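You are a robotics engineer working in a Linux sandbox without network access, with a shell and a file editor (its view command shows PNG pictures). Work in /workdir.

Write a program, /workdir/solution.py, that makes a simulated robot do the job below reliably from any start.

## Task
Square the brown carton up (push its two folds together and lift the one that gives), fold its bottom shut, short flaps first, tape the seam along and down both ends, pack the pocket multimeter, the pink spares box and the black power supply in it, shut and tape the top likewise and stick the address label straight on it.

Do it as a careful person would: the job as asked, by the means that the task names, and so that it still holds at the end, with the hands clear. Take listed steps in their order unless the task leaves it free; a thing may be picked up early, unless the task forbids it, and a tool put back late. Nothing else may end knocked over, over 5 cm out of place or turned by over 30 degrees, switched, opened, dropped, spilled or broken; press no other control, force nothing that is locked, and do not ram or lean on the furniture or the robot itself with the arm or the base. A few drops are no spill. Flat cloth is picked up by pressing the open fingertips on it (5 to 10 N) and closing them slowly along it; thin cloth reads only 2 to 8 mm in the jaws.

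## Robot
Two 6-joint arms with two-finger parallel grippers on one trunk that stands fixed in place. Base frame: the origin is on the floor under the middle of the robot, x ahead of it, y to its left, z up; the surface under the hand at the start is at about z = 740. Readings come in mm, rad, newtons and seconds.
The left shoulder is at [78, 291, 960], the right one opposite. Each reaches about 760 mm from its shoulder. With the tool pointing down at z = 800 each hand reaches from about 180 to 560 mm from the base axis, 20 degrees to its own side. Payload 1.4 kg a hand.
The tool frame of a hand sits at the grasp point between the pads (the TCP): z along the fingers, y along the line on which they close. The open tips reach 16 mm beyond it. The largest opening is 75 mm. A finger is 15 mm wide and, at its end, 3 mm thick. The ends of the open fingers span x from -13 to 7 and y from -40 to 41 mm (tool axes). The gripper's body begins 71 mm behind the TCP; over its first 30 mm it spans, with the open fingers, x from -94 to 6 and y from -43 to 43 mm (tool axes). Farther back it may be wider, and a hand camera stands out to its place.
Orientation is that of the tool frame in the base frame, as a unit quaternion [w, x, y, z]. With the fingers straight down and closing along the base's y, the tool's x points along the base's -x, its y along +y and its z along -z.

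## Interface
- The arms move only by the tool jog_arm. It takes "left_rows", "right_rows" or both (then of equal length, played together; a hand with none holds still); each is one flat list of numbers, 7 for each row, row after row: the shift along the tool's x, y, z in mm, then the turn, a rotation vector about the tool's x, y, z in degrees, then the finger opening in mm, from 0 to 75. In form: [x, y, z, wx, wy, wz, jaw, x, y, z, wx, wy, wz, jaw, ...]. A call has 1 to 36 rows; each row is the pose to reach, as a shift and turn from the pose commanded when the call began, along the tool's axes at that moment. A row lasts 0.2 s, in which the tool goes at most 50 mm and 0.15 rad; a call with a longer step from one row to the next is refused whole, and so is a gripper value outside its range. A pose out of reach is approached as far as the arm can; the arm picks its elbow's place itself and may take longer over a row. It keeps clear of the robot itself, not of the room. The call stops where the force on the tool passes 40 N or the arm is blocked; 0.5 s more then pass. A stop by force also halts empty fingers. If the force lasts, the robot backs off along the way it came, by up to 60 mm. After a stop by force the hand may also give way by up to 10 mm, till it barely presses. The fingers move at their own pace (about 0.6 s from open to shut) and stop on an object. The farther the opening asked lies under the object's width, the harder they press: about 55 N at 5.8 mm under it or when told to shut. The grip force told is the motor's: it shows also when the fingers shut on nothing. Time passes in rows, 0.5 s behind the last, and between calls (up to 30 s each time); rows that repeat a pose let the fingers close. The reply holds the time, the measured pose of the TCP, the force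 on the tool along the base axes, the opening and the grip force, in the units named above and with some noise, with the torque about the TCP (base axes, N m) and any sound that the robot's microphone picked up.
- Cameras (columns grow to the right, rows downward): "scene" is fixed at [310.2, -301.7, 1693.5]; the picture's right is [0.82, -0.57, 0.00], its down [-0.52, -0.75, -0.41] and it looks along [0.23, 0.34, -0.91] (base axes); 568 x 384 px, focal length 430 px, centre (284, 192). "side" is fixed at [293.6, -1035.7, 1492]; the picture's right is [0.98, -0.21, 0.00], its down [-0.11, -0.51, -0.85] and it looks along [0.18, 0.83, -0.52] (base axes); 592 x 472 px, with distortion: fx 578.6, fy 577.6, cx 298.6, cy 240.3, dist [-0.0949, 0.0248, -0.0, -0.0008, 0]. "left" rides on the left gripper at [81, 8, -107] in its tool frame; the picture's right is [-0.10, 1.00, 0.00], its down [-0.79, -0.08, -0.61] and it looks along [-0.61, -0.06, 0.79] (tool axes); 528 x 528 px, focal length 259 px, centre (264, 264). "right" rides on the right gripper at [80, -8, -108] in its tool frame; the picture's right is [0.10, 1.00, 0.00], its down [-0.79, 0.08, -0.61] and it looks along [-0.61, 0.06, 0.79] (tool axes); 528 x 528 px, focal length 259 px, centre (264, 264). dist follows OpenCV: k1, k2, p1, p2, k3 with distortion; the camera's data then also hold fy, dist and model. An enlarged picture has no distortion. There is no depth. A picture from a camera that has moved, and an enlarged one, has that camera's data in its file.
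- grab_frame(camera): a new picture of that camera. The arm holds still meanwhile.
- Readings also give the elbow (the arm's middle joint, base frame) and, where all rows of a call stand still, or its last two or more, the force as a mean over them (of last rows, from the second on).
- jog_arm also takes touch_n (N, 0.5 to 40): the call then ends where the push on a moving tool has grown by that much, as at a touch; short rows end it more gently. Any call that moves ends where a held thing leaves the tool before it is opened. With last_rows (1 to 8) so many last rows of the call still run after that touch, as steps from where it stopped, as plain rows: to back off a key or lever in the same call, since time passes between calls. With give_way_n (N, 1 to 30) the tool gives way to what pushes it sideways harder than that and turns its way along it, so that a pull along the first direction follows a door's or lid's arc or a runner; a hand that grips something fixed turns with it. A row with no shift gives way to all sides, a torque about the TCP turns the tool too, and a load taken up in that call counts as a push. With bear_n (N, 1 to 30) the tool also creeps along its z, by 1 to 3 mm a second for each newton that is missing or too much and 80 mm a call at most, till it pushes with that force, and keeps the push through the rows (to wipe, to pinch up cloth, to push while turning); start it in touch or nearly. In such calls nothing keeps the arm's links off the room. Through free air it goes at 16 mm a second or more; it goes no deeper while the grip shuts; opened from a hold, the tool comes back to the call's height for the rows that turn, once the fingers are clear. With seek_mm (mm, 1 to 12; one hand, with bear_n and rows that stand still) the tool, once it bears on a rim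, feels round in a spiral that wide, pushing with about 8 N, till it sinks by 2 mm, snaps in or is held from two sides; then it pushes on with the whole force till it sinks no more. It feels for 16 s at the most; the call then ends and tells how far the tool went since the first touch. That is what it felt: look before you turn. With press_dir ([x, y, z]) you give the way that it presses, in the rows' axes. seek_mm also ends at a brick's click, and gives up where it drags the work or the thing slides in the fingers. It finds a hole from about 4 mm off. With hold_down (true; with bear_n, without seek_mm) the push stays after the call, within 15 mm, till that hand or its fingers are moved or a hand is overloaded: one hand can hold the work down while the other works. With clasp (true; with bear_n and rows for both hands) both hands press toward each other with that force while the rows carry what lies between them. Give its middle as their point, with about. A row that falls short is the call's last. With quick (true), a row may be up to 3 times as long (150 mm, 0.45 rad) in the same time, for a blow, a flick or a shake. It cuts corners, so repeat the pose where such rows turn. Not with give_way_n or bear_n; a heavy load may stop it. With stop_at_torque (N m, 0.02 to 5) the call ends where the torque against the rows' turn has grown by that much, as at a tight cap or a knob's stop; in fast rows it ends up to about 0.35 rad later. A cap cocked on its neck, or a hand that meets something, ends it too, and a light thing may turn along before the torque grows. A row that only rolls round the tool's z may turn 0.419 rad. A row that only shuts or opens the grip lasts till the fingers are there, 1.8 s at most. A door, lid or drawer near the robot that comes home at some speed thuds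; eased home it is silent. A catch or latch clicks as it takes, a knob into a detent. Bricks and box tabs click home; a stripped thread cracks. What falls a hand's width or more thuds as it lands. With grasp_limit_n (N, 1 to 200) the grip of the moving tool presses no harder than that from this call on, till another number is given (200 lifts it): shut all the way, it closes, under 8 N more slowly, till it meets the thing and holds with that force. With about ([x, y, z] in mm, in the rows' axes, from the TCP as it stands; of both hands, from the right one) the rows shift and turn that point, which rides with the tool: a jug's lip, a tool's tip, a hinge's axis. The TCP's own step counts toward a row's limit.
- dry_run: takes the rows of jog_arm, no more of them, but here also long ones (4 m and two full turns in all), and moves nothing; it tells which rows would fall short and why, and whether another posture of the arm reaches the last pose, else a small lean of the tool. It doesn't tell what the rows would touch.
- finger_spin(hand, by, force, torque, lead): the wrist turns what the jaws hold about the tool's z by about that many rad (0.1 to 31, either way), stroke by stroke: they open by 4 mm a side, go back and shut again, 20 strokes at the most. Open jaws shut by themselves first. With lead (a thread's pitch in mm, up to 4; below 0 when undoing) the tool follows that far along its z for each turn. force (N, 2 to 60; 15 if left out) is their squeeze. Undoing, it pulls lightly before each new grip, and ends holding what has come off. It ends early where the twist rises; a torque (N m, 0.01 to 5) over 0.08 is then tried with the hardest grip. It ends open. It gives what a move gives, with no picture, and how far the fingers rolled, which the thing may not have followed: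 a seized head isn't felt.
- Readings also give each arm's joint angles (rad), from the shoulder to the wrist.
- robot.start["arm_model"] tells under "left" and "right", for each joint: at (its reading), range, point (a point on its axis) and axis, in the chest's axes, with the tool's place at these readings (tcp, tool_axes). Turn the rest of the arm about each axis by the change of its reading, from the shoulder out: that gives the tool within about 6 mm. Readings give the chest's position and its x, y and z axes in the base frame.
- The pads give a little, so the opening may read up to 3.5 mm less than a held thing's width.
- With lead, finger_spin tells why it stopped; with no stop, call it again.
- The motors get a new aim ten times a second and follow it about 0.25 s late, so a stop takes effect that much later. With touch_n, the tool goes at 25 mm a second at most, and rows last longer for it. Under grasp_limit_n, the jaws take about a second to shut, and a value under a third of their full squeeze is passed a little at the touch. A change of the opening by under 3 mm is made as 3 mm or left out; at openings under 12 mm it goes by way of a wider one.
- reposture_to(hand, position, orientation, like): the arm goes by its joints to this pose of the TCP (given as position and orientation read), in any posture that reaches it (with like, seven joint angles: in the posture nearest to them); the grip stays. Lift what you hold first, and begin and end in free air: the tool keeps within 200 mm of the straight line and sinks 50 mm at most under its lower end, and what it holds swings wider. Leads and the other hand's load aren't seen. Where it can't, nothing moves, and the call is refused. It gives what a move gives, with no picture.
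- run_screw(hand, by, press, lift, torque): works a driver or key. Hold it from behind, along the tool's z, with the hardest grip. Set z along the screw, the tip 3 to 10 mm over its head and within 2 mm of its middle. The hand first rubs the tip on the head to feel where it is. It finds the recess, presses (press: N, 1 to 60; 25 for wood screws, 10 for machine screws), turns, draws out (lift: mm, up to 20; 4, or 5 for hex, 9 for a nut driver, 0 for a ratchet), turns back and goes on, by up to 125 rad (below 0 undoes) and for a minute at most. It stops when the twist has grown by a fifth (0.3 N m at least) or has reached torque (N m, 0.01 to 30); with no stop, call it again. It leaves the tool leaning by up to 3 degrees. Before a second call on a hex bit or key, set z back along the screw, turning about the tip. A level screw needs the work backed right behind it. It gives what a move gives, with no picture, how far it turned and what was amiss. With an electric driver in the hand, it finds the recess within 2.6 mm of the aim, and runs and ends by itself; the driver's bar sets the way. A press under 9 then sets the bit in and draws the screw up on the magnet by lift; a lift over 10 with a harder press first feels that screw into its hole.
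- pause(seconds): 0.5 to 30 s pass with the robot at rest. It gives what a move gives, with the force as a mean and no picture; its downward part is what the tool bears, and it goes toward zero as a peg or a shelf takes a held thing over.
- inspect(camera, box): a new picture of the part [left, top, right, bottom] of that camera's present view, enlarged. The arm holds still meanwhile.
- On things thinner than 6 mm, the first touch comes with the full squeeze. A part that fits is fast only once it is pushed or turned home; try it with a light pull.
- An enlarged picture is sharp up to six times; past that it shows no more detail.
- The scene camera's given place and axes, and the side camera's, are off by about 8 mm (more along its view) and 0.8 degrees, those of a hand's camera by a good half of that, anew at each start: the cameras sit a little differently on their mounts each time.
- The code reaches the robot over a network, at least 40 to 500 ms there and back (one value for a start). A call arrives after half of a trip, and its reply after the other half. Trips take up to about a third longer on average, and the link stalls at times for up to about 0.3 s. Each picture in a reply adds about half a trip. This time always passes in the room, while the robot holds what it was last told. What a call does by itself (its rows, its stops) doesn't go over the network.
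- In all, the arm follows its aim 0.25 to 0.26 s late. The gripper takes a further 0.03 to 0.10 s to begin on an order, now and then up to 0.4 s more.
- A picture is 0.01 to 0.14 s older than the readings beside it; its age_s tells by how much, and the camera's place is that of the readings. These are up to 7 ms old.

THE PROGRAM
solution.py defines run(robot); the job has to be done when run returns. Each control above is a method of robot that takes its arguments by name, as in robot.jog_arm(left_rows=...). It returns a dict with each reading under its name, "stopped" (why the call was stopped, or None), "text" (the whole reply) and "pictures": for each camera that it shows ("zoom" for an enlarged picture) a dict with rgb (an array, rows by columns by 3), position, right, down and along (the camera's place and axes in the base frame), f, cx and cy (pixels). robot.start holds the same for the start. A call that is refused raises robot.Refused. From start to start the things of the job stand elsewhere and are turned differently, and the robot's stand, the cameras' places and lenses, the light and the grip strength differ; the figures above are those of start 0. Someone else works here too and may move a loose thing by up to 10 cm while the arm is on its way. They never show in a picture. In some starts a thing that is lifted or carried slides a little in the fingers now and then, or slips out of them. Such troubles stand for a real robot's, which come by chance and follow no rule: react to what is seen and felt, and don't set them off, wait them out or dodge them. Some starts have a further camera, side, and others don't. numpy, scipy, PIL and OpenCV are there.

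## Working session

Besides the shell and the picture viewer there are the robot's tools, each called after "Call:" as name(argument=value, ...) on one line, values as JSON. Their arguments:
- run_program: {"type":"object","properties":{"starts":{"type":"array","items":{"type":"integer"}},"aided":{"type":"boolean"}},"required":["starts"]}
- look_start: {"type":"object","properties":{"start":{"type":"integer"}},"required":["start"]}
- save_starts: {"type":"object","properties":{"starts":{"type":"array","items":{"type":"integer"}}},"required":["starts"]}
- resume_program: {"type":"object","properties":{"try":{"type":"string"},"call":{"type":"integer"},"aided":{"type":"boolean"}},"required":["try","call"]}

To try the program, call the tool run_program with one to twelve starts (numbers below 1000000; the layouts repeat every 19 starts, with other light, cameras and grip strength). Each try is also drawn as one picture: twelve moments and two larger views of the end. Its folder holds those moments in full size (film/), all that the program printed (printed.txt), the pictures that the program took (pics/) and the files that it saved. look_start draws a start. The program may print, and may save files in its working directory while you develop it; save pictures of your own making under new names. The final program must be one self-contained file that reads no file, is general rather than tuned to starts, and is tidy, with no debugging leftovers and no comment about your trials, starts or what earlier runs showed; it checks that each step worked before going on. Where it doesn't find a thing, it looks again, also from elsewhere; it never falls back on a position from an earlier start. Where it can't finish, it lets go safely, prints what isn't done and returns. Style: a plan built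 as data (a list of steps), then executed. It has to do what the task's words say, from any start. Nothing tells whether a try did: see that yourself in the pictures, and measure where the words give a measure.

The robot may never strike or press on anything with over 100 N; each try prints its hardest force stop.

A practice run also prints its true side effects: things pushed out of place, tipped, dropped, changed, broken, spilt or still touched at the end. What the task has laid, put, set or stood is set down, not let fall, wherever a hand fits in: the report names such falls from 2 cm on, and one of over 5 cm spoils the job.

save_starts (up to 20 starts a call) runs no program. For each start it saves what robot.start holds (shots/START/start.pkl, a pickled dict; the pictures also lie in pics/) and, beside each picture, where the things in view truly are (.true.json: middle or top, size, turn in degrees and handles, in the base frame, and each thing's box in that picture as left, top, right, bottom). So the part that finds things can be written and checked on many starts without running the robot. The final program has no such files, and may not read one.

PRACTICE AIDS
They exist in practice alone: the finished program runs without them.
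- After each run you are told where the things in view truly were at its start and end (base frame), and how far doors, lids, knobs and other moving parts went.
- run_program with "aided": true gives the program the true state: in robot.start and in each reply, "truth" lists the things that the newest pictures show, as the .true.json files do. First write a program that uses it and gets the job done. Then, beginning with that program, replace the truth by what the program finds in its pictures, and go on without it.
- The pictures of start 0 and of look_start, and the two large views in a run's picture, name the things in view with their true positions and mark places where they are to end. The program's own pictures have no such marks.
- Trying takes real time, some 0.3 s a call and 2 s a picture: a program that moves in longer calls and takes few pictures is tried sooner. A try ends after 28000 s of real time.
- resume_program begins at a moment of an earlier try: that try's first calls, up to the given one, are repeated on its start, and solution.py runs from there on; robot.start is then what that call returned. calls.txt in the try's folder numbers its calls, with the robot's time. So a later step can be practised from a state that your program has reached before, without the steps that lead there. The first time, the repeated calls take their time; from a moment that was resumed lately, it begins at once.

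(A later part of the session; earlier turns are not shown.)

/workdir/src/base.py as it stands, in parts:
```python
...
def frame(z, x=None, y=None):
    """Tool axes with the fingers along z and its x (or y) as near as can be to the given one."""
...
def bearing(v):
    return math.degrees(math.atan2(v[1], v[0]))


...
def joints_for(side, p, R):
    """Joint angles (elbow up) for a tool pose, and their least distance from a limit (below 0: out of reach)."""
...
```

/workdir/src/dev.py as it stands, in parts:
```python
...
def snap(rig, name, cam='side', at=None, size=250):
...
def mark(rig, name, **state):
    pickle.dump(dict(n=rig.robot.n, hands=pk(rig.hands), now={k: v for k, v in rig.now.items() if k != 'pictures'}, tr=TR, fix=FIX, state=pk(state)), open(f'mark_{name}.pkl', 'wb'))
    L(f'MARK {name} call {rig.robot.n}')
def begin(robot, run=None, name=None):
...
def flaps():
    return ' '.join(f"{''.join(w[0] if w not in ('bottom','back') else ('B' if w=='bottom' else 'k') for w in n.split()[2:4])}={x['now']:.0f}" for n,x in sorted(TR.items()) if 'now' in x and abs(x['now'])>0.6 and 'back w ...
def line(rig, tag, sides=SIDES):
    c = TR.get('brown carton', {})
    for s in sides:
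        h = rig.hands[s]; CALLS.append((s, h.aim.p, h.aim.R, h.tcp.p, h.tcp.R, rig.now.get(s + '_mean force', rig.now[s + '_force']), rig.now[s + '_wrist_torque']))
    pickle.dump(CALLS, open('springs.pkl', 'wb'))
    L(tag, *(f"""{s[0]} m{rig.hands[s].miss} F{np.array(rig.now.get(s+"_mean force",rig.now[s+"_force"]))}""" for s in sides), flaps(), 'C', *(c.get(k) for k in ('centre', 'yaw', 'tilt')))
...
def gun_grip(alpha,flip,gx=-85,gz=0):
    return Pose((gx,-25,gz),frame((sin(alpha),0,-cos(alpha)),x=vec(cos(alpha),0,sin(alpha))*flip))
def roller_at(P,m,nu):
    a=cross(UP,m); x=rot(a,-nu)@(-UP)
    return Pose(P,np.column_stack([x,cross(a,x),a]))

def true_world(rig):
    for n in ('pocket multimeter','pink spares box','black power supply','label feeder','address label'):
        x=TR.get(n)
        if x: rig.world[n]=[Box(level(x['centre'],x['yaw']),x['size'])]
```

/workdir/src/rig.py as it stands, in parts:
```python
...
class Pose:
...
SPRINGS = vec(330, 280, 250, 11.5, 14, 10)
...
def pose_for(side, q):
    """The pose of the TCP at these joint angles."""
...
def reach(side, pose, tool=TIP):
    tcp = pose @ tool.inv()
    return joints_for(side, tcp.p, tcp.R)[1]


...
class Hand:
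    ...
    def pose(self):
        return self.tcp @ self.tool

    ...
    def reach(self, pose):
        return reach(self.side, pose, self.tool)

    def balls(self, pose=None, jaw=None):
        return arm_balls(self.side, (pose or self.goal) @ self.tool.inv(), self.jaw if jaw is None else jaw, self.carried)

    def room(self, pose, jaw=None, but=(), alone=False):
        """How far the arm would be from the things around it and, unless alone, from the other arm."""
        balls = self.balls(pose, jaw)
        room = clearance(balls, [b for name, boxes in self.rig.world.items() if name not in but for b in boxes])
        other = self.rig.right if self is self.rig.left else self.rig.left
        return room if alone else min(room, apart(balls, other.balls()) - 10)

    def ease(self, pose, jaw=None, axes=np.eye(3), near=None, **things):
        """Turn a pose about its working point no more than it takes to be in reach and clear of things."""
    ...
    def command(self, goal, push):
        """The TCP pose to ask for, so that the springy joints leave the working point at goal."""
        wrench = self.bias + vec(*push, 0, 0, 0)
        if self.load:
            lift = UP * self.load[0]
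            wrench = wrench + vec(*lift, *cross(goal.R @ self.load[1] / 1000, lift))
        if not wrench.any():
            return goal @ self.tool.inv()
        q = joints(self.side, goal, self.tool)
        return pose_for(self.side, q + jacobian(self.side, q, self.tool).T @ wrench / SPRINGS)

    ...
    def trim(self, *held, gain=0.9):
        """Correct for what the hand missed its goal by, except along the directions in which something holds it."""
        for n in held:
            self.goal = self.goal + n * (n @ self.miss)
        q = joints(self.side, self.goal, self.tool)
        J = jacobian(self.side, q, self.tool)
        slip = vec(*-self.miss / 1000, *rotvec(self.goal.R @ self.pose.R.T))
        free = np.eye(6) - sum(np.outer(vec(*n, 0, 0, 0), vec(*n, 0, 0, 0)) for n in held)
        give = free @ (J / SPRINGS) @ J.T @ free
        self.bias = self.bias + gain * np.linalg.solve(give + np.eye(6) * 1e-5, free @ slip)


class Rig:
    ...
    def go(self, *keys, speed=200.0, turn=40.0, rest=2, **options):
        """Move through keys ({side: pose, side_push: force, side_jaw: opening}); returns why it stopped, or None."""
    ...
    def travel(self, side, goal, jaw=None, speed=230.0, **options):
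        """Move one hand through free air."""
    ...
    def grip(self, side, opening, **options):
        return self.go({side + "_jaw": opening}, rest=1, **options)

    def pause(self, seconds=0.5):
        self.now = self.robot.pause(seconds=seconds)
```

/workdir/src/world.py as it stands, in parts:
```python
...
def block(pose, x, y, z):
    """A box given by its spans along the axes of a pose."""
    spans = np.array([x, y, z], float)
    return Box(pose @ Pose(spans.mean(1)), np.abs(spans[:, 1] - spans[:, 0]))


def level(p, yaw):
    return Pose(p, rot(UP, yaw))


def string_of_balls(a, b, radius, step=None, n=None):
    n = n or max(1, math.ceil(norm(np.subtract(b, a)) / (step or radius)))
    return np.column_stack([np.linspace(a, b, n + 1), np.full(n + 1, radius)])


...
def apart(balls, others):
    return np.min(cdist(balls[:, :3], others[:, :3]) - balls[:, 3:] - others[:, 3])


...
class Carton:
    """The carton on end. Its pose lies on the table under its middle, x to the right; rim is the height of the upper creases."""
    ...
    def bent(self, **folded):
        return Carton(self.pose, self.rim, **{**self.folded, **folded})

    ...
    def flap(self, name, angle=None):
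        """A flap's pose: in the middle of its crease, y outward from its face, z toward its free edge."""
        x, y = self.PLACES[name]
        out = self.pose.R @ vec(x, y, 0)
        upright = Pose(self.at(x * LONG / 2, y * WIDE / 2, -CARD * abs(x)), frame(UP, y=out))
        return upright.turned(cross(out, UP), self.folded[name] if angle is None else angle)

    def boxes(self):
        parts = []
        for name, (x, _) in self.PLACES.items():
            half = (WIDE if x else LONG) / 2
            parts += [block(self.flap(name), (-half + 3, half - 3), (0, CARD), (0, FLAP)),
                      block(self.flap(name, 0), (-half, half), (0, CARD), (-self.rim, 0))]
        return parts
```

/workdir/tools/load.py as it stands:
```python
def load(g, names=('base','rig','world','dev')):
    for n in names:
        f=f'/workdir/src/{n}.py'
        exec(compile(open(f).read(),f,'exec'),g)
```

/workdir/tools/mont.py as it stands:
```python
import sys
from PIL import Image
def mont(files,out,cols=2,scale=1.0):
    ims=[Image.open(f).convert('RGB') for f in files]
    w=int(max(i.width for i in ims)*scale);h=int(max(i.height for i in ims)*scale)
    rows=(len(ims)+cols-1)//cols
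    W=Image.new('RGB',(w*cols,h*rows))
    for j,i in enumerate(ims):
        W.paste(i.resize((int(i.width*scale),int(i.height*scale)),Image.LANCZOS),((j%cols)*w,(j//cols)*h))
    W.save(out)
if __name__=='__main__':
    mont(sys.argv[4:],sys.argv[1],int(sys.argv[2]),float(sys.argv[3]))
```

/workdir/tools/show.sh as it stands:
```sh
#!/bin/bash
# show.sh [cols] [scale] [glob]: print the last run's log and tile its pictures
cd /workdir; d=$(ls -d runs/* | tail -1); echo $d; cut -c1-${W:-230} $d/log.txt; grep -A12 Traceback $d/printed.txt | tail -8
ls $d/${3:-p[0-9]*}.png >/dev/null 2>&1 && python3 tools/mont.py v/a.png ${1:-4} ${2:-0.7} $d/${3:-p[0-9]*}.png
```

```bash
cd /workdir && tools/show.sh 3 0.9
```

```text
runs/031_start10
[ 419.5 -114.   740. ] 172.0
apart [219, 172, 136, 112, 76, 52, 39, 38, 48, 65]
by l m[ 0.1 -0.4  1. ] F[0.1 0.4 0.3] r m[-1.  -0.9 -0.7] F[-3.4  0.7 -1.4] kB=1 ft=1 lw=87 C [347.0, -141.0, 864.0] -67.0 90
half l m[-7.2 13.9 -5.7] F[-0.9  3.5  2.8] r m[-3.  -7.4  0.2] F[ 1.5 -4.4  1.1] ft=1 lB=36 lw=86 rB=35 C [346.0, -137.0, 864.0] -67.0 90
down l m[ 6.1 -6.6  5.1] F[ 2.9 -3.8  2. ] r m[-26.    2.1  12.3] F[-3.5  1.6  2.7] kB=-1 fB=-2 ft=1 lB=125 lw=91 rB=120 C [344.0, -140.0, 864.0] -68.0 90
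off l m[ 1.3  1.1 -1.1] F[ 2.5 -2.9  1.6] r m[-10.3   3.    0.1] F[2.3 0.2 0.1] kB=-1 fB=-2 ft=1 lB=66 lw=90 rB=63 C [345.0, -137.0, 864.0] -67.0 90
MARK short call 59
apart [161, 122, 92, 79, 67, 61, 56, 55]
by l m[-0.6  0.3  1.7] F[-0.2  0.1  1.1] r m[-0.1  0.3  0.2] F[-0.  -0.4  1.3] kB=-1 fB=-2 ft=1 lB=66 lw=90 rB=63 C [345.0, -137.0, 864.0] -67.0 90
half l m[32.8 10.3 14.1] F[8.9 7.9 8.4] r m[-29.9  -8.6   5.1] F[-9.7 -7.6  9.7] kB=6 kt=1 fB=6 lB=66 lw=90 rB=64 C [348.0, -143.0, 864.0] -64.0 90
down l m[68.7 11.8 49.3] F[ 6.7 17.5 20.2] r m[-41.7 -12.   14.4] F[-11.  -10.1  16.5] kB=6 kt=18 fB=6 ft=-6 lB=66 lw=90 rB=64 C [371.0, -153.0, 863.0] -57.0 91
off l m[10.9  0.7  6.5] F[-1.6  2.8  0.8] r m[-9.5 -5.9 -3.4] F[ 0.2 -1.4 -0.5] kB=6 kt=4 fB=4 lB=66 lw=90 rB=64 C [366.0, -168.0, 864.0] -49.0 90
MARK folded call 66
```

View /workdir/v/a.png

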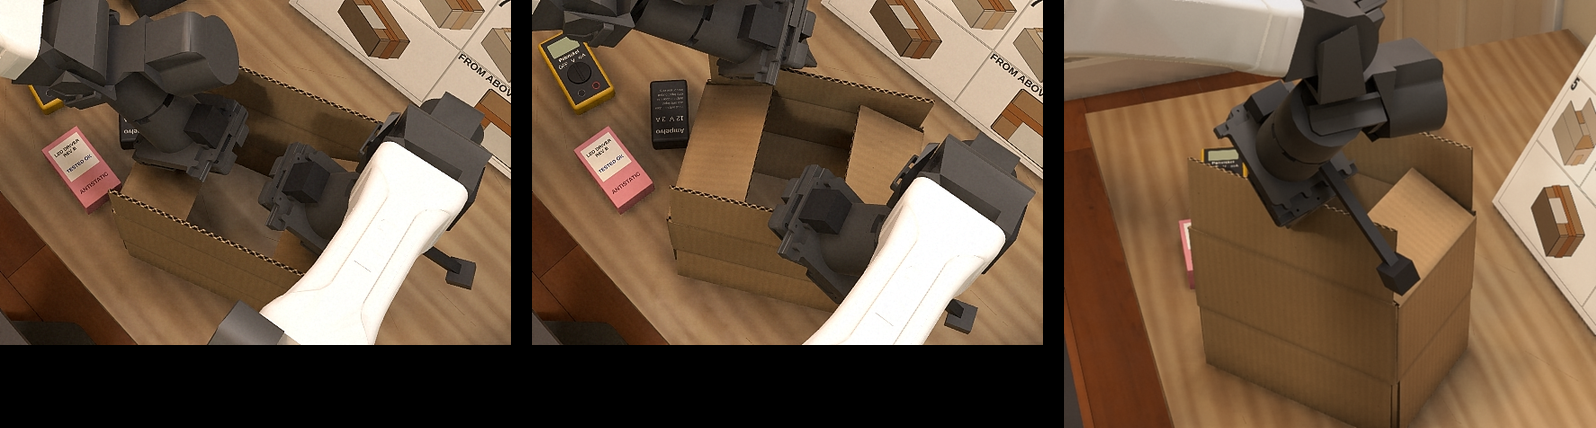

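```bash
cd /workdir && cat > /tmp/a.py <<'EOF'
import sys; sys.path.insert(0,'/workdir/tools')
from load import load; import os; os.chdir('/tmp'); load(globals())
import glob
for run in ('025','029','030','031'):
    d=glob.glob(f'/workdir/runs/{run}*')[0]
    tags=[l.split()[0] for l in open(d+'/log.txt') if ' m[' in l for _ in range(l.count(' m['))]
    last={}
    for tag,(s,ap,aR,tp,tR,F,T) in zip(tags,pickle.load(open(d+'/springs.pkl','rb'))):
        qa,qm=joints_for(s,ap,aR)[0],joints_for(s,tp,tR)[0]
        if run in('029',) or tag in ('beside','near','by','off','in','pre','half','down') : print(run,tag,s[0],'err',np.degrees(qm-qa).round(2).tolist(),'q',np.degrees(qm).round().astype(int))
EOF
python3 /tmp/a.py
```

```text
025 beside l err [-0.13, -0.46, 0.33, 0.29, 0.04, 0.14] q [ 24  34 143 -65  37 -64]
025 beside r err [-0.02, -0.26, 0.1, -0.01, 0.21, 0.25] q [-21  31 112  41  28 -32]
025 near l err [-0.07, -0.31, 0.27, 0.11, -0.03, -0.15] q [ 26  35 142 -66  39 -63]
025 near r err [0.15, 0.06, -0.06, 0.04, 0.28, 0.19] q [-19  30 114  35  27 -33]
029 pre l err [-0.13, -0.45, 0.23, 0.16, -0.05, 0.11] q [ 72   4 148 -39 109 -58]
029 in l err [0.07, -0.08, 0.28, -0.09, 0.19, 0.11] q [ 68  21 135 -43 105 -60]
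029 grip l err [0.0, 0.06, 0.27, -0.11, 0.04, -0.03] q [ 68  17 134 -37 105 -60]
029 up l err [0.03, -0.28, 0.33, -0.29, 0.12, -0.07] q [ 62  23  74  36  99 -13]
029 arc0.3 l err [-0.16, -0.02, -0.23, 0.28, -0.06, -0.21] q [ 49  27  70  39  79 -12]
029 arc0.6 l err [-0.07, -0.37, 0.35, -0.19, 0.39, 0.04] q [ 39  36  61  43  66 -12]
029 arc0.8 l err [-0.0, -0.44, 0.36, -0.18, 0.42, 0.11] q [ 36  39  58  44  64 -15]
029 arc1 l err [-0.02, -0.56, 0.73, -0.43, -0.12, 0.26] q [ 35  40  62  39  66 -19]
029 off l err [-0.1, 0.13, -0.11, -0.06, -0.04, 0.12] q [ 34  26  71  43  68 -23]
030 in l err [0.14, 0.05, 0.02, -0.19, 0.34, 0.22] q [ 71  25 138 -55 110 -65]
030 down l err [0.04, 0.01, -0.19, 0.73, 0.67, -0.37] q [ 37  37  66  36  71 -21]
030 off l err [0.03, -0.04, 0.19, -0.18, 0.36, 0.1] q [ 34  26  71  43  69 -23]
031 by l err [0.11, -0.12, -0.02, -0.08, 0.2, 0.14] q [ 38   9  98  43  75 -24]
031 by r err [-0.12, -0.53, 0.97, -0.7, 0.02, 0.24] q [  -1   26   72   78   61 -108]
031 half l err [-0.09, -0.39, 0.48, 2.93, 1.23, -0.12] q [ 43  24  81  47  79 -20]
031 half r err [-0.38, -0.29, 0.31, -1.83, 2.78, -0.08] q [   8   27   74   79   59 -100]
031 down l err [0.03, -0.24, 0.01, -2.24, -0.25, 0.17] q [ 44  29  92  26  77 -19]
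031 down r err [0.03, -0.25, 0.21, 0.46, -1.18, -0.1] q [   9   37   77   81   55 -103]
031 off l err [-0.06, 0.02, 0.01, -0.18, 0.24, 0.03] q [ 42  21  83  45  77 -21]
031 off r err [0.12, -0.26, 0.62, -0.63, 0.27, 0.29] q [   6   26   75   80   56 -101]
031 by l err [-0.07, -0.32, 0.26, -0.11, -0.19, 0.11] q [ 30  37  66  36  64 -26]
031 by r err [0.09, -0.22, 0.15, -0.25, 0.04, 0.22] q [   4    3  106   78   47 -108]
031 half l err [-1.0, -0.61, -0.21, -4.09, 5.47, -2.49] q [ 37  26  84  21  75 -22]
031 half r err [-0.2, -0.79, 0.2, 6.68, 1.17, 2.35] q [   7   19   89   85   45 -104]
031 down l err [-1.51, -1.65, -1.03, -9.98, 11.17, -4.83] q [ 39  25  93   5  82 -23]
031 down r err [-0.38, -1.07, 0.03, 10.13, 1.03, 2.1] q [   7   29   83   89   45 -106]
031 off l err [-0.18, -0.45, 0.03, -2.02, 1.53, -0.83] q [ 36  28  79  26  69 -22]
031 off r err [0.03, -0.01, 0.29, 1.8, 1.74, 0.43] q [   6   16   93   80   46 -106]
```

```bash
cd /workdir && python3 - <<'EOF'
s=open('/workdir/src/rig.py').read()
s=s.replace("        wrench = self.bias + vec(*push, 0, 0, 0)\n","        wrench = vec(*push, 0, 0, 0)\n")
s=s.replace("        if not wrench.any():\n","        if not wrench.any() and not self.bias.any():\n")
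s=s.replace("return pose_for(self.side, q + jacobian","return pose_for(self.side, q + self.bias + jacobian")
s=s.replace("self.bias = self.bias + gain * np.linalg.solve(give + np.eye(6) * 1e-5, free @ slip)","self.bias = self.bias + gain * J.T @ np.linalg.solve(give + np.eye(6) * 1e-5, free @ slip) / SPRINGS")
open('/workdir/src/rig.py','w').write(s)
EOF
cat > solution.py <<'EOF'
import sys; sys.path.insert(0,'/workdir/tools')
from load import load; load(globals())
def stood():
    a,b=(vec(*TR[f'brown carton {s} wall']['centre']) for s in SIDES); c=(a+b)/2
    return Carton(level((c[0],c[1],TABLE),bearing(b-a)),c[2]+48-TABLE)
def track(rig,box,flaps,stages,lean,shift,r):
    keys=[]
    for a,off,F in stages:
        key={}
        for side,name in flaps.items():
            n=box.pose.R[:,0]*(1 if side=='left' else -1); face=box.flap(name,a); le=min(lean,168-a)
            want=Pose(face@vec(0,CARD+off,r)-n*shift,frame(n*sin(le)-UP*cos(le),x=-n))
            key[side]=rig.hands[side].ease(want,0,near=keys[-1][side] if keys else None,carton=box.bent(**dict.fromkeys(flaps.values(),a)).boxes())
            key[side+'_push']=-face.R[:,1]*F
        keys.append(key)
    return keys
def run(robot):
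    rig,S=begin(robot,'030','stood'); true_world(rig)
    box=stood(); rig.world['carton']=box.boxes()
    A=(10,25,45,65,85,105,120,135,148,160)
    K=dict(zip((-2,-1)+A,track(rig,box,{'left':'left','right':'right'},[(0,40,0),(0,12,0)]+[(a,4,3.5*min(1,a/55)) for a in A],33,0,56)))
    free=lambda k:{**k,'left_push':UP*0,'right_push':UP*0}
    L('apart',[round(apart(rig.left.balls(k['left']),rig.right.balls(k['right']))) for k in K.values()])
    for s in SIDES: rig.travel(s,K[-2][s],0)
    rig.go(*[K[a] for a in (-1,10,25,45)],speed=60); line(rig,'45')
    rig.go(*[K[a] for a in (65,85)],speed=60); line(rig,'85')
    rig.go(*[K[a] for a in (105,120,135)],speed=60); line(rig,'135')
    rig.go(*[free(K[a]) for a in (120,105,85,65)],speed=80); line(rig,'off')
    rig.go(*[K[a] for a in (85,105,120,135)],speed=60); line(rig,'135'); rig.pause(12); line(rig,'held')
    rig.go(*[free(K[a]) for a in (120,105,85,65)],speed=80); line(rig,'off')
    rig.go(*[K[a] for a in (85,105,120,135,148)],speed=60); line(rig,'148')
    rig.go(K[160],speed=60); line(rig,'160'); snap(rig,'down','scene',box.at(),250)
    rig.go(*[free(K[a]) for a in (148,135,120,105,85,65)],speed=80); line(rig,'off'); rig.pause(10); line(rig,'later')
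    mark(rig,'short',box=box)
EOF
python3 tools/fake.py; grep -E "^(apart)" /tmp/fake/log.txt
```

```text
fake ok
apart [218, 171, 135, 110, 76, 52, 39, 39, 47, 61, 24, 2]
```

Call:
resume_program(try="030_start10", call=53, aided=true)

```text
start 10: the program ran to its end; ended at 171 s after 14 calls; force stops 0; side effects: none; picture: runs/032_start10/film.png
truly, at the start (base frame, mm): brown carton middle [430.0, -145.0, 742.0], turned -79.0 degrees; pocket multimeter middle [382.0, 202.0, 754.0], turned -12.0 degrees; brown carton inside top [389.0, -154.0, 818.0], turned -79.0 degrees; pink spares box middle [331.0, 70.0, 754.0], turned -5.0 degrees; black power supply middle [424.0, 75.0, 755.0], turned 140.0 degrees; address label middle [557.0, 225.0, 815.0], turned -106.0 degrees; brown carton left bottom flap middle [343.0, -127.0, 748.0], turned to 0.0 degrees (shut 90.0, open 0.0); brown carton front bottom flap middle [346.0, -162.0, 742.0], turned to 0.0 degrees (shut 90.0, open 0.0); brown carton left wall middle [423.0, -111.0, 748.0], turned to 2.0 degrees (shut 90.0, open 0.0); brown carton left top flap middle [504.0, -95.0, 748.0], turned to 0.0 degrees (shut 90.0, open 0.0); brown carton front top flap middle [515.0, -129.0, 742.0], turned to 0.0 degrees (shut 90.0, open 0.0); brown carton back bottom flap middle [374.0, -309.0, 751.0], turned to 0.0 degrees (shut 90.0, open 0.0); brown carton back wall middle [459.0, -293.0, 751.0], turned to 178.0 degrees (shut 90.0, open 0.0); label feeder middle [582.0, 218.0, 777.0], turned -106.0 degrees; brown carton right bottom flap middle [385.0, -343.0, 744.0], turned to -0.0 degrees (shut 90.0, open 0.0); brown carton right wall middle [466.0, -327.0, 744.0], turned to 2.0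 degrees (shut 90.0, open 0.0)
truly, at the end (base frame, mm): brown carton middle [348.0, -141.0, 864.0], turned -67.0 degrees; pocket multimeter middle [382.0, 202.0, 754.0], turned -12.0 degrees; brown carton inside top [418.0, -111.0, 906.0], turned -67.0 degrees; pink spares box middle [331.0, 70.0, 754.0], turned -5.0 degrees; black power supply middle [425.0, 77.0, 755.0], turned 140.0 degrees; address label middle [557.0, 225.0, 815.0], turned -106.0 degrees; brown carton left bottom flap middle [389.0, -47.0, 904.0], turned to 96.0 degrees (shut 90.0, open 0.0); brown carton right bottom flap middle [450.0, -181.0, 910.0], turned to 87.3 degrees (shut 90.0, open 0.0); brown carton left wall middle [376.0, -11.0, 864.0], turned to 87.4 degrees (shut 90.0, open 0.0); brown carton back bottom flap middle [492.0, -86.0, 950.0], turned to -1.0 degrees (shut 90.0, open 0.0); brown carton front bottom flap middle [347.0, -142.0, 950.0], turned to -1.5 degrees (shut 90.0, open 0.0); brown carton right wall middle [464.0, -217.0, 864.0], turned to 87.4 degrees (shut 90.0, open 0.0); brown carton back wall middle [491.0, -87.0, 864.0], turned to 92.6 degrees (shut 90.0, open 0.0); brown carton left top flap middle [376.0, -11.0, 782.0], turned to -0.0 degrees (shut 90.0, open 0.0); brown carton right top flap middle [463.0, -217.0, 782.0], turned to -0.0 degrees (shut 90.0, open 0.0); brown carton front top flap middle [348.0, -141.0, 778.0], turned to 0.9 degrees (shut 90.0, open 0.0)
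truly, parts that move: brown carton left bottom flap turns from 90 (shut) to 0 (open) degrees: 0 at the start, 0 to 167.9 on the way, 96 at the end; brown carton front bottom flap turns from 90 (shut) to 0 (open) degrees: 0 at the start, -1.6 to 0.1 on the way, -1.5 at the end; brown carton left wall turns from 90 (shut) to 0 (open) degrees: 2 at the start, 2 to 87.5 on the way, 87.4 at the end; brown carton left top flap turns from 90 (shut) to 0 (open) degrees: 0 at the start, 0 to 0 on the way, -0 at the end; brown carton front top flap turns from 90 (shut) to 0 (open) degrees: 0 at the start, 0 to 1.1 on the way, 0.9 at the end; brown carton back bottom flap turns from 90 (shut) to 0 (open) degrees: 0 at the start, -1.1 to 1.2 on the way, -1 at the end; brown carton back wall turns from 90 (shut) to 0 (open) degrees: 178 at the start, 92.5 to 178 on the way, 92.6 at the end; brown carton right bottom flap turns from 90 (shut) to 0 (open) degrees: -0 at the start, -0 to 153.4 on the way, 87.3 at the end
```

```bash
cd /workdir && tools/show.sh 3 0.9
```

```text
runs/032_start10
apart [218, 171, 135, 110, 76, 52, 39, 39, 47, 61, 24, 2]
45 l m[-4.6  8.6 -3.6] F[-4.1  6.2  1. ] r m[ 3.1 -5.6 -2.1] F[-1.6 -3.8  0.5] ft=1 lB=38 lw=86 rB=38 C [347.0, -139.0, 864.0] -67.0 90
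85 l m[-5.4  8.8 -2.6] F[-1.2  2.4  6.8] r m[ 3.6 -5.2 -1.6] F[-1.6 -2.2  3. ] kB=-1 fB=-2 ft=1 lB=83 lw=87 rB=78 C [348.0, -141.0, 864.0] -67.0 90
135 l m[-5.   4.6 -4.2] F[ 2.7 -4.4  1.6] r m[ 3.2 -2.5 -0.6] F[-1.1  2.1  2.9] kB=-1 fB=-2 ft=1 lB=142 lw=88 rB=130 C [348.0, -141.0, 864.0] -67.0 90
off l m[-0.3 -0.  -0.5] F[-0.6 -0.2 -2.1] r m[ 0.2  0.3 -1. ] F[ 0.4  0.1 -0.6] kB=-1 fB=-2 ft=1 lB=75 lw=87 rB=68 C [348.0, -141.0, 864.0] -67.0 90
135 l m[-4.9  5.3 -4.5] F[ 2.5 -4.1  1.5] r m[ 3.2 -2.5 -0.9] F[-1.2  2.   3.4] kB=-1 fB=-2 ft=1 lB=143 lw=87 rB=130 C [348.0, -141.0, 864.0] -67.0 90
held l m[-5.1  5.5 -4.6] F[ 1.3 -2.9  1.4] r m[ 3.  -2.7 -1.4] F[-1.4  1.5  2.5] kB=-1 fB=-2 ft=1 lB=143 lw=87 rB=131 C [348.0, -141.0, 864.0] -67.0 90
off l m[-0.2  0.3 -0.9] F[ 0.  -0.6 -1.4] r m[-0.3  1.1 -0.3] F[2.9 0.6 0.1] kB=-1 fB=-2 ft=1 lB=87 lw=87 rB=79 C [348.0, -141.0, 864.0] -67.0 90
148 l m[-6.3  6.1 -1.7] F[-1.4  0.4  0.9] r m[ 3.9 -2.  -0.7] F[1.6 1.6 1.5] kB=-1 fB=-2 ft=1 lB=154 lw=87 rB=140 C [348.0, -141.0, 864.0] -67.0 90
160 l m[-7.6  8.9  0.5] F[-0.7  0.5  1.6] r m[ 3.9 -5.1 -0.2] F[2.7 1.4 0.7] kB=-1 fB=-2 ft=1 lB=168 lw=87 rB=153 C [348.0, -141.0, 864.0] -67.0 90
off l m[-0.6  0.9 -0.4] F[-0.1 -0.  -1.6] r m[-0.5  1.3 -0.7] F[ 2.4  0.3 -0.2] kB=-1 fB=-2 ft=1 lB=96 lw=87 rB=87 C [348.0, -141.0, 864.0] -67.0 90
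later l m[-0.5  0.9 -0. ] F[ 0.  -0.4 -0.7] r m[-0.5  1.   0.3] F[1.3 0.2 0.2] kB=-1 fB=-2 ft=1 lB=96 lw=87 rB=87 C [348.0, -141.0, 864.0] -67.0 90
MARK short call 67
```

```bash
cd /workdir
ls runs/01[2-6]*/ | grep -E "runs|mark"; cat runs/014_start1/solution.py | head -60; cut -c1-170 runs/014_start1/log.txt | head -20
```

```text
runs/012_start1/:
mark_up.pkl
runs/013_start1/:
mark_lifted.pkl
mark_rolled.pkl
mark_touch.pkl
runs/014_start1/:
runs/015_start10/:
mark_given.pkl
runs/016_start10/:
mark_given.pkl
import sys; sys.path.insert(0,'/workdir/tools')
from load import load; load(globals())
def run(robot):
    rig,S=begin(robot,'013','touch'); tr=T(rig); c,u,t=S['c'],S['u'],S['t']
    G=gun_grip(10,1,-88,-4); m=heading(90)
    p=vec(395,-400,751+12)
    def at(d,h,nu,lean=0): 
        g=gun_at(p+m*d+UP*h,m,nu); return g.turned(m,lean,p+m*d+UP*h)@G
    def go(tag,*a,**k):
        g=at(*a); w=rig.go({'right':g},speed=40,**k); tq(rig,f'{tag}{a} room {reach("right",g):.2f}',why=w); L('    ',rig.tr['blue tape gun'])
    go('press',0,-25,-20); go('roll',40,-25,-20); go('press',40,-45,-20); go('roll',80,-45,-20)
    snap(rig,'roll','side',p+m*60+UP*20,110); snap(rig,'roll','scene',p+m*60+UP*20,110)
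    go('up',80,50,-20); go('turn',0,50,30); go('down',0,-15,30); 
    snap(rig,'r30','side',p+m*20+UP*20,110); snap(rig,'r30','scene',p+m*20+UP*20,110)
    go('roll',50,-15,25); go('roll',90,-15,0)
    snap(rig,'r30','side',p+m*60+UP*20,110); snap(rig,'r30','scene',p+m*60+UP*20,110)
press(0, -25, -20) room 0.09 F [-0.6  0.   5.8] T [-0.16, 0.08, -0.01] w 21.8 e [ 6.1 -2.5 22.1] er [-2.2 -4.7  0.1]  
     {'name': 'blue tape gun', 'centre': [400.0, -411.0, 914.0], 'size': [307.0, 125.0, 58.0], 'yaw': -77.0, 'tilt': 96, 'foot_top_z': [747.0, 1082.0], 'handles': [[393.0
roll(40, -25, -20) room 0.07 F [ 0.9 -1.4  3.5] T [-0.36, -0.09, 0.08] w 21.8 e [ 5.2 -3.9 21.8] er [-2.9 -4.4 -0.2]  
     {'name': 'blue tape gun', 'centre': [399.0, -373.0, 914.0], 'size': [307.0, 125.0, 58.0], 'yaw': -79.0, 'tilt': 96, 'foot_top_z': [747.0, 1082.0], 'handles': [[392.0
press(40, -45, -20) room 0.04 F [1.3 0.2 4.4] T [-0.3, -0.14, 0.02] w 21.8 e [ 7.9 -1.7 28.8] er [-2.4 -6.4  0.3]  
     {'name': 'blue tape gun', 'centre': [405.0, -370.0, 902.0], 'size': [307.0, 125.0, 58.0], 'yaw': -71.0, 'tilt': 99, 'foot_top_z': [734.0, 1070.0], 'handles': [[393.0
roll(80, -45, -20) room 0.05 F [ 0.2 -1.7  5. ] T [-0.55, -0.25, 0.09] w 21.8 e [ 8.6 -2.8 29.2] er [-2.6 -6.2 -0.1]  
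     {'name': 'blue tape gun', 'centre': [405.0, -332.0, 902.0], 'size': [307.0, 125.0, 58.0], 'yaw': -72.0, 'tilt': 99, 'foot_top_z': [734.0, 1070.0], 'handles': [[393.0
up(80, 50, -20) room 0.29 F [ 0.8 -1.5 -5.8] T [0.21, -0.09, 0.03] w 21.8 e [ -6.5   1.3 -16.8] er [0.4 3.8 0.2]  
     {'name': 'blue tape gun', 'centre': [381.0, -324.0, 946.0], 'size': [307.0, 125.0, 58.0], 'yaw': -94.0, 'tilt': 88, 'foot_top_z': [780.0, 1112.0], 'handles': [[384.0
turn(0, 50, 30) room 0.50 F [-1.3  2.3 -4.4] T [-0.09, -0.01, 0.01] w 21.8 e [-2.3 -0.7 -7.1] er [ 0.4  1.8 -1. ]  
     {'name': 'blue tape gun', 'centre': [391.0, -517.0, 895.0], 'size': [307.0, 125.0, 58.0], 'yaw': 88.0, 'tilt': 90, 'foot_top_z': [730.0, 1060.0], 'handles': [[389.0,
down(0, -15, 30) room 0.50 F [ 0.4 -1.7  6.7] T [0.9, 0.06, -0.06] w 21.8 e [-0.3  5.8  2.7] er [ 5.4  0.7 -0. ]  
     {'name': 'blue tape gun', 'centre': [394.0, -504.0, 843.0], 'size': [307.0, 125.0, 58.0], 'yaw': 87.0, 'tilt': 91, 'foot_top_z': [680.0, 1006.0], 'handles': [[391.0,
roll(50, -15, 25) room 0.37 F [ 0.8 -2.4  3.5] T [0.86, 0.14, 0.07] w 21.8 e [-0.5  5.8  2.7] er [ 5.4  0.4 -0.3]  
     {'name': 'blue tape gun', 'centre': [393.0, -447.0, 853.0], 'size': [307.0, 125.0, 58.0], 'yaw': 85.0, 'tilt': 92, 'foot_top_z': [688.0, 1018.0], 'handles': [[390.0,
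roll(90, -15, 0) room 0.12 F [ 0.6 -0.8  0. ] T [0.2, -0.09, -0.01] w 21.8 e [ 2.4 -0.5  7.3] er [ 0.9 -1.6  0. ]  
     {'name': 'blue tape gun', 'centre': [396.0, -366.0, 895.0], 'size': [307.0, 125.0, 58.0], 'yaw': -14.0, 'tilt': 94, 'foot_top_z': [739.0, 1051.0], 'handles': [[390.0
```

```bash
cd /workdir && ls runs/01[2-6]*/p[0-9]*.png | head -40; cat tools/gun2.py | head -30; cat tools/off.py
```

```text
runs/012_start1/p01_pre_right.png
runs/012_start1/p02_at_right.png
runs/012_start1/p03_at_side.png
runs/012_start1/p04_grip_right.png
runs/012_start1/p05_lift_right.png
runs/012_start1/p06_lift_side.png
runs/012_start1/p07_up_right.png
runs/012_start1/p08_up_side.png
runs/012_start1/p09_up_scene.png
runs/013_start1/p01_touch_side.png
runs/013_start1/p02_touch_scene.png
runs/013_start1/p03_roll_side.png
runs/013_start1/p04_roll_scene.png
runs/013_start1/p05_lift_side.png
runs/013_start1/p06_lift_scene.png
runs/014_start1/p01_roll_side.png
runs/014_start1/p02_roll_scene.png
runs/014_start1/p03_r30_side.png
runs/014_start1/p04_r30_scene.png
runs/014_start1/p05_r30_side.png
runs/014_start1/p06_r30_scene.png
runs/015_start10/p01_set_left.png
runs/015_start10/p02_set_right.png
runs/015_start10/p03_up_side.png
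runs/015_start10/p04_up_left.png
runs/015_start10/p05_up_right.png
runs/016_start10/p01_set_left.png
runs/016_start10/p02_set_right.png
runs/016_start10/p03_up_side.png
runs/016_start10/p04_up_left.png
runs/016_start10/p05_up_right.png
exec(open('/workdir/tools/kin2.py').read().split('from multiprocessing')[0])
def blobs(v):
    im=v.soft
    m=((im[...,2]>im[...,0]+8)&(im[...,2]>im[...,1]+3)).astype(np.uint8)
    n,lab,stt,cen=cv2.connectedComponentsWithStats(m); out=[]
    for i in np.argsort(-stt[1:,4])[:8]+1:
        ys,xs=np.nonzero(lab==i)
        if len(xs)<60: continue
        P=v.on_level(np.c_[xs,ys],795.)
        if P[:,1].mean()>-300 or not 200<P[:,0].mean()<800: continue
        ev,E=np.linalg.eigh(np.cov(P[:,:2].T)); out.append((np.sqrt(ev),P.mean(0),E[:,1],stt[i]))
    return out
for s in range(19):
    tr={x['name']:x for x in json.load(open(f'shots/{s}/pics/000_side.true.json'))['things']}
    for cam in ('scene','side'):
        tr.update({x['name']:x for x in json.load(open(f'shots/{s}/pics/000_{cam}.true.json'))['things']})
    line=f"{s} C{tr['brown carton inside']['top'][:2]} {tr['brown carton inside']['yaw']} F{tr.get('address label',{}).get('centre')} {tr.get('address label',{}).get('yaw')}"
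    for cam in ('scene','side'):
        v=loadpic(f'shots/{s}/pics/000_{cam}.png'); B=blobs(v)
        hub=[b for b in B if 13<b[0][0]<21 and b[0][1]<22]; han=[b for b in B if b[0][1]>22 and b[0][0]<14]
        if hub and han:
            h=hub[0][1]; d=vec(*han[0][2],0); d*=np.sign(d@(h-han[0][1])); g=Pose((h[0],h[1],770),rot(UP,bearing(d)))
            line+=f"\n    {cam} hub {h[:2]} nose {bearing(d):.0f} room "+' '.join(f"{reach('right',g@grip(a,1)):.2f}" for a in (0,10,20,30))+f" roll {np.degrees(joints_for('right',(g@grip(0,1)).p,(g@grip(0,1)).R)[0][5]):.0f}"
        elif hub: line+=f"\n    {cam} hub {hub[0][1][:2]}"
    print(line)
import sys,glob,pickle,os; sys.path.insert(0,'/workdir/tools')
from load import load; load(globals(),('base','rig','cam'))
from PIL import Image
np.set_printoptions(precision=1, suppress=True, linewidth=200)
def loadview(png):
    d=pickle.load(open(png[:-4]+'.pkl','rb')); d['rgb']=np.array(Image.open(png).convert('RGB'))
    v=View(d); v.meta=d; return v
def draw(v,segs,pose=None,col=(0,255,0),im=None,k=1):
    if im is None: im=cv2.resize(v.rgb,None,fx=k,fy=k,interpolation=cv2.INTER_CUBIC).copy()
    for a,b in segs:
        P=np.linspace(a,b,8); uv=(v.project(P,pose)+.5)*k-.5
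        if np.abs(uv).max()<2e4: cv2.polylines(im,[np.round(uv*16).astype(np.int32)],False,col,1,cv2.LINE_AA,4)
    return im
def tile(ims,out,cols,scale=1):
    w=max(i.shape[1] for i in ims);h=max(i.shape[0] for i in ims); rows=(len(ims)+cols-1)//cols
    W=np.zeros((h*rows,w*cols,3),np.uint8)
    for j,i in enumerate(ims): W[(j//cols)*h:(j//cols)*h+i.shape[0],(j%cols)*w:(j%cols)*w+i.shape[1]]=i
    Image.fromarray(W).resize((int(W.shape[1]*scale),int(W.shape[0]*scale)),Image.LANCZOS).save(out)
import json
def loadpic(png):
    d=json.load(open(png[:-4]+'.json')); d['rgb']=np.array(Image.open(png).convert('RGB')); return View(d)
def ortho(v,origin,xdir,z,xr,yr,k=3,grid=10):
    xs=np.arange(xr[0],xr[1],1/k); ys=np.arange(yr[1],yr[0],-1/k)
    X,Y=np.meshgrid(xs,ys); yd=np.cross(UP,xdir)
    P=np.asarray(origin,float)+X[...,None]*xdir+Y[...,None]*yd; P[...,2]=z
    im=v.sample(v.project(P),v.rgb).copy()
    if grid:
        for x in range(int(np.ceil(xr[0]/grid))*grid,xr[1],grid):
            for y in range(int(np.ceil(yr[0]/grid))*grid,yr[1],grid):
                p=(int((x-xr[0])*k),int((yr[1]-y)*k)); cv2.circle(im,p,2 if x%50==0 and y%50==0 else 1,(0,255,0) if x or y else (255,0,0),-1)
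    return im
```

```bash
cd /workdir && python3 tools/mont.py v/a.png 3 1.0 runs/012_start1/p01_pre_right.png runs/012_start1/p08_up_side.png runs/014_start1/p03_r30_side.png runs/014_start1/p05_r30_side.png runs/012_start1/p07_up_right.png runs/013_start1/p05_lift_side.png; python3 tools/gun2.py | grep -A2 "^10 "
```

```text
10 C[389.0, -154.0] -79.0 F[557.0, 225.0, 815.0] -106.0
    scene hub [ 497.5 -464.3]
    side hub [ 502.  -459.1] nose 35 room 0.16 0.23 0.29 0.34 roll 109
```

View /workdir/v/a.png

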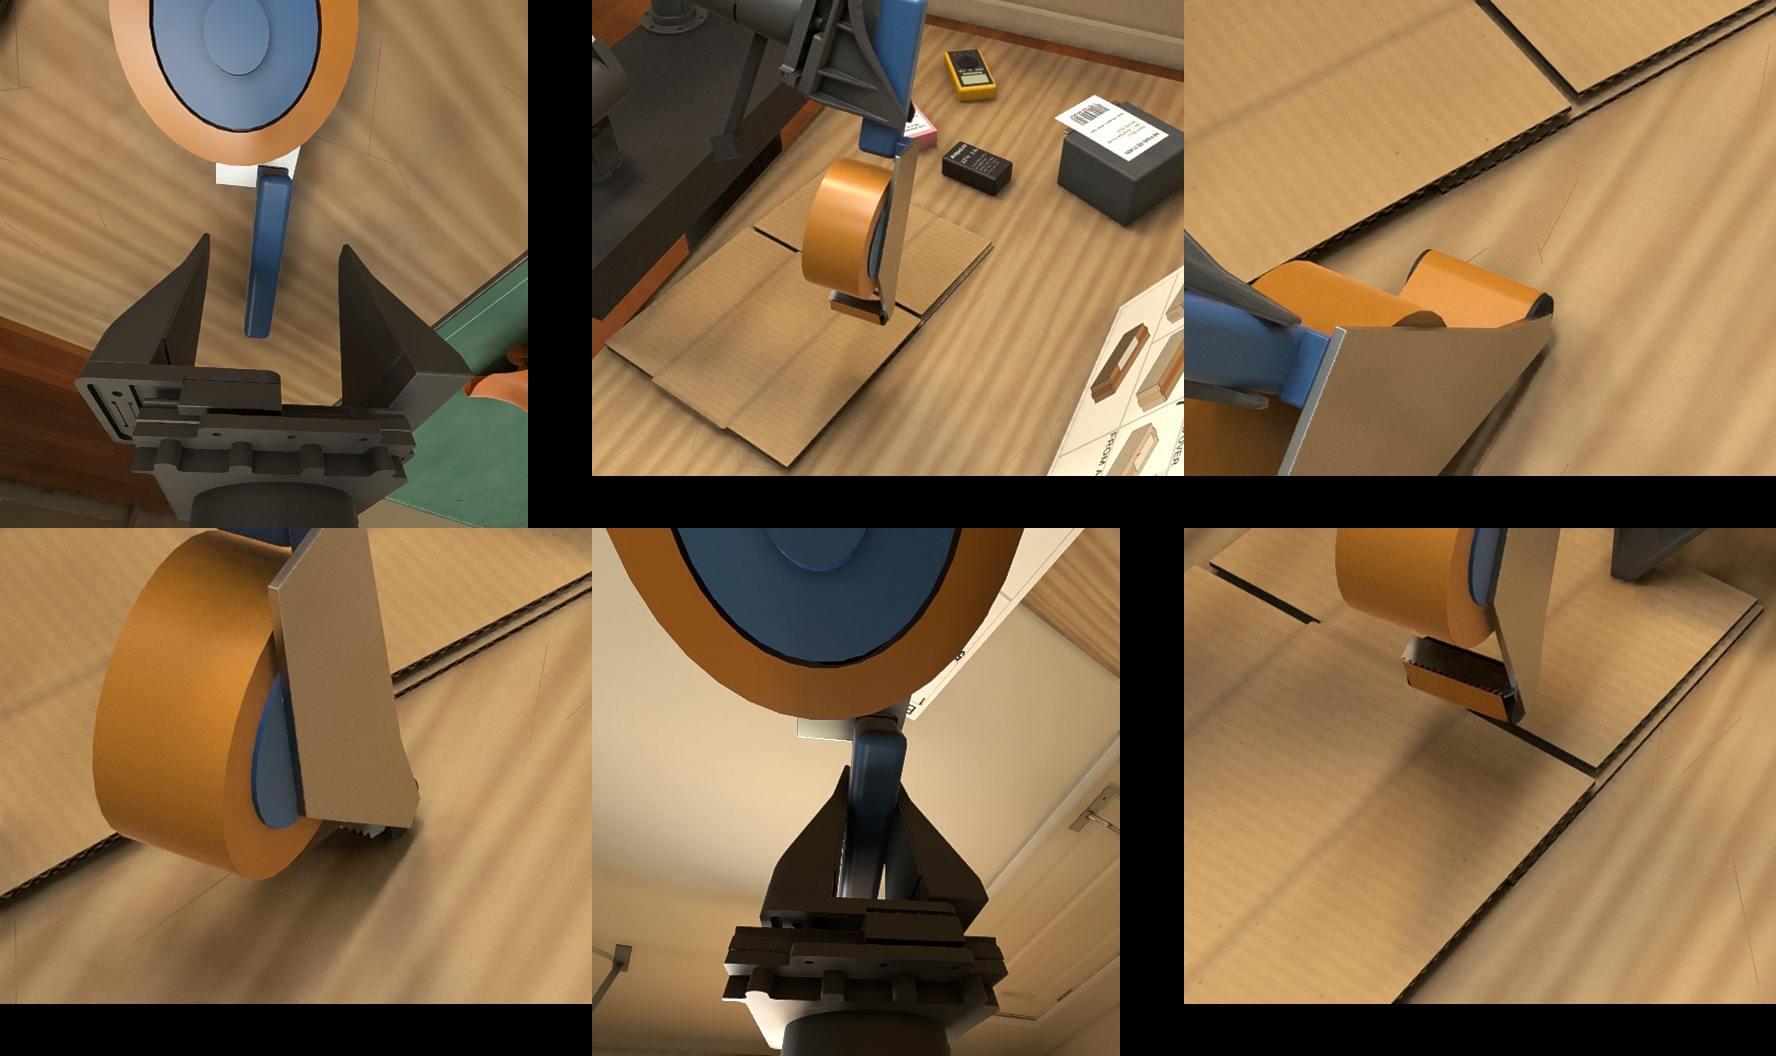

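```bash
cd /workdir && cat > src/exp.py <<'EOF'
def stood():
    a,b=(vec(*TR[f'brown carton {s} wall']['centre']) for s in SIDES); c=(a+b)/2
    return Carton(level((c[0],c[1],TABLE),bearing(b-a)),c[2]+48-TABLE)
def track(rig,box,flaps,stages,lean,shift,r):
    keys=[]
    for a,off,F in stages:
        key={}
        for side,name in flaps.items():
            n=box.pose.R[:,0]*(1 if side=='left' else -1); face=box.flap(name,a); le=min(lean,168-a)
            want=Pose(face@vec(0,CARD+off,r)-n*shift,frame(n*sin(le)-UP*cos(le),x=-n))
            key[side]=rig.hands[side].ease(want,0,near=keys[-1][side] if keys else None,carton=box.bent(**dict.fromkeys(flaps.values(),a)).boxes())
            key[side+'_push']=-face.R[:,1]*F
        keys.append(key)
    return keys
free=lambda k:{**k,'left_push':UP*0,'right_push':UP*0}
GRIP=gun_grip(10,1,-88,-4)
def gun_balls():
    ring=[(28*cos(a),28*sin(a),0,27) for a in range(0,360,45)]
    B=np.vstack([ring,string_of_balls((-175,-25,0),(-60,-25,0),16),string_of_balls((105,-61,-20),(105,-61,16),12),string_of_balls((88,-38,-22),(88,-38,20),7),string_of_balls((-55,-40,-27),(95,-60,-27),5,15)])
    return B
def gun_boxes(g): return [block(g,(-55,55),(-55,55),(-30,26)),block(g,(-186,-55),(-37,-13),(-30,16)),block(g,(50,118),(-74,-25),(-30,26))]
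def true_gun():
    x=TR['blue tape gun']; return level(x['centre'],x['yaw'])@Pose((33,10,1))
def take_gun(rig):
    r=rig.right; g=true_gun(); rig.world['gun']=gun_boxes(g); r.use(Pose((0,0,0))); at=g@GRIP
    rig.travel('right',at-at.R[:,2]*70,60); rig.go({'right':at},speed=80); rig.grip('right',0,grasp_limit_n=200); rig.pause(0.5); L('width',r.width)
    del rig.world['gun']; B=gun_balls(); r.carried=np.column_stack([GRIP.inv()@B[:,:3],B[:,3]])
    r.use(GRIP.inv()@Pose(ROLLER),(4.0,vec(-105,50,-5))); rig.go({'right':r.goal+UP*60},speed=80); line(rig,'lifted',['right'])
EOF
sed -i "s/('base','rig','world','dev')/('base','rig','world','dev','exp')/" tools/load.py
cat > solution.py <<'EOF'
import sys; sys.path.insert(0,'/workdir/tools')
from load import load; load(globals())
def run(robot):
    rig,S=begin(robot,'032','short'); true_world(rig); l,r=rig.left,rig.right
    box=stood().bent(left=90,right=90); rig.world['carton']=box.boxes(); u,t=box.pose.R[:,0],box.pose.R[:,1]
    A=(10,25,45,65,80,92)
    K=dict(zip((-2,-1)+A,track(rig,box,{'left':'far','right':'near'},[(0,40,0),(0,12,0)]+[(a,3,5*min(1,a/55)) for a in A],48,25,55)))
    L('apart',[round(apart(rig.left.balls(k['left']),rig.right.balls(k['right']))) for k in K.values()])
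    for s in SIDES: rig.travel(s,K[-2][s],0)
    rig.go(*[K[a] for a in (-1,10,25,45)],speed=60); line(rig,'45')
    rig.go(*[K[a] for a in (65,80,92)],speed=60); line(rig,'92'); rig.pause(30); line(rig,'held'); rig.pause(30);  snap(rig,'long','scene',box.at(),200)
    rig.go(*[free(K[a]) for a in (80,65,45)],{s:K[45][s]+UP*15 for s in SIDES},speed=80); line(rig,'off')
    a=TR['brown carton back bottom flap']['now']; box=stood().bent(left=90,right=90,near=a,far=a); rig.world['carton']=box.boxes(); u,t=box.pose.R[:,0],box.pose.R[:,1]
    mark(rig,'long',box=box)
    take_gun(rig)
    R=frame(u*sin(45)-UP*cos(45),x=-u); hold=Pose(box.at(-75,0,CARD+2),R)
    rig.travel('left',hold+UP*65,36); rig.go({'left':hold+UP*30},{'left':hold,'left_push':-UP*12},speed=50); line(rig,'hold',['left'])
    box=stood().bent(left=90,right=90,near=90,far=90); rig.world['carton']=box.boxes()
    g=roller_at(box.at(113.5+12+25,0,-50),-u,8); L('reach',r.reach(g),r.room(g))
    rig.travel('right',g); line(rig,'by'); L(TR['blue tape gun']); snap(rig,'by','side',box.at(),200); snap(rig,'by','scene',box.at(),200)
    mark(rig,'by',box=box)
EOF
python3 tools/fake.py; grep -E "^(apart|reach)" /tmp/fake/log.txt
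```

```text
fake ok
apart [158, 112, 93, 69, 56, 49, 46, 44]
reach 0.8438941214226978 24.999999999999943
```

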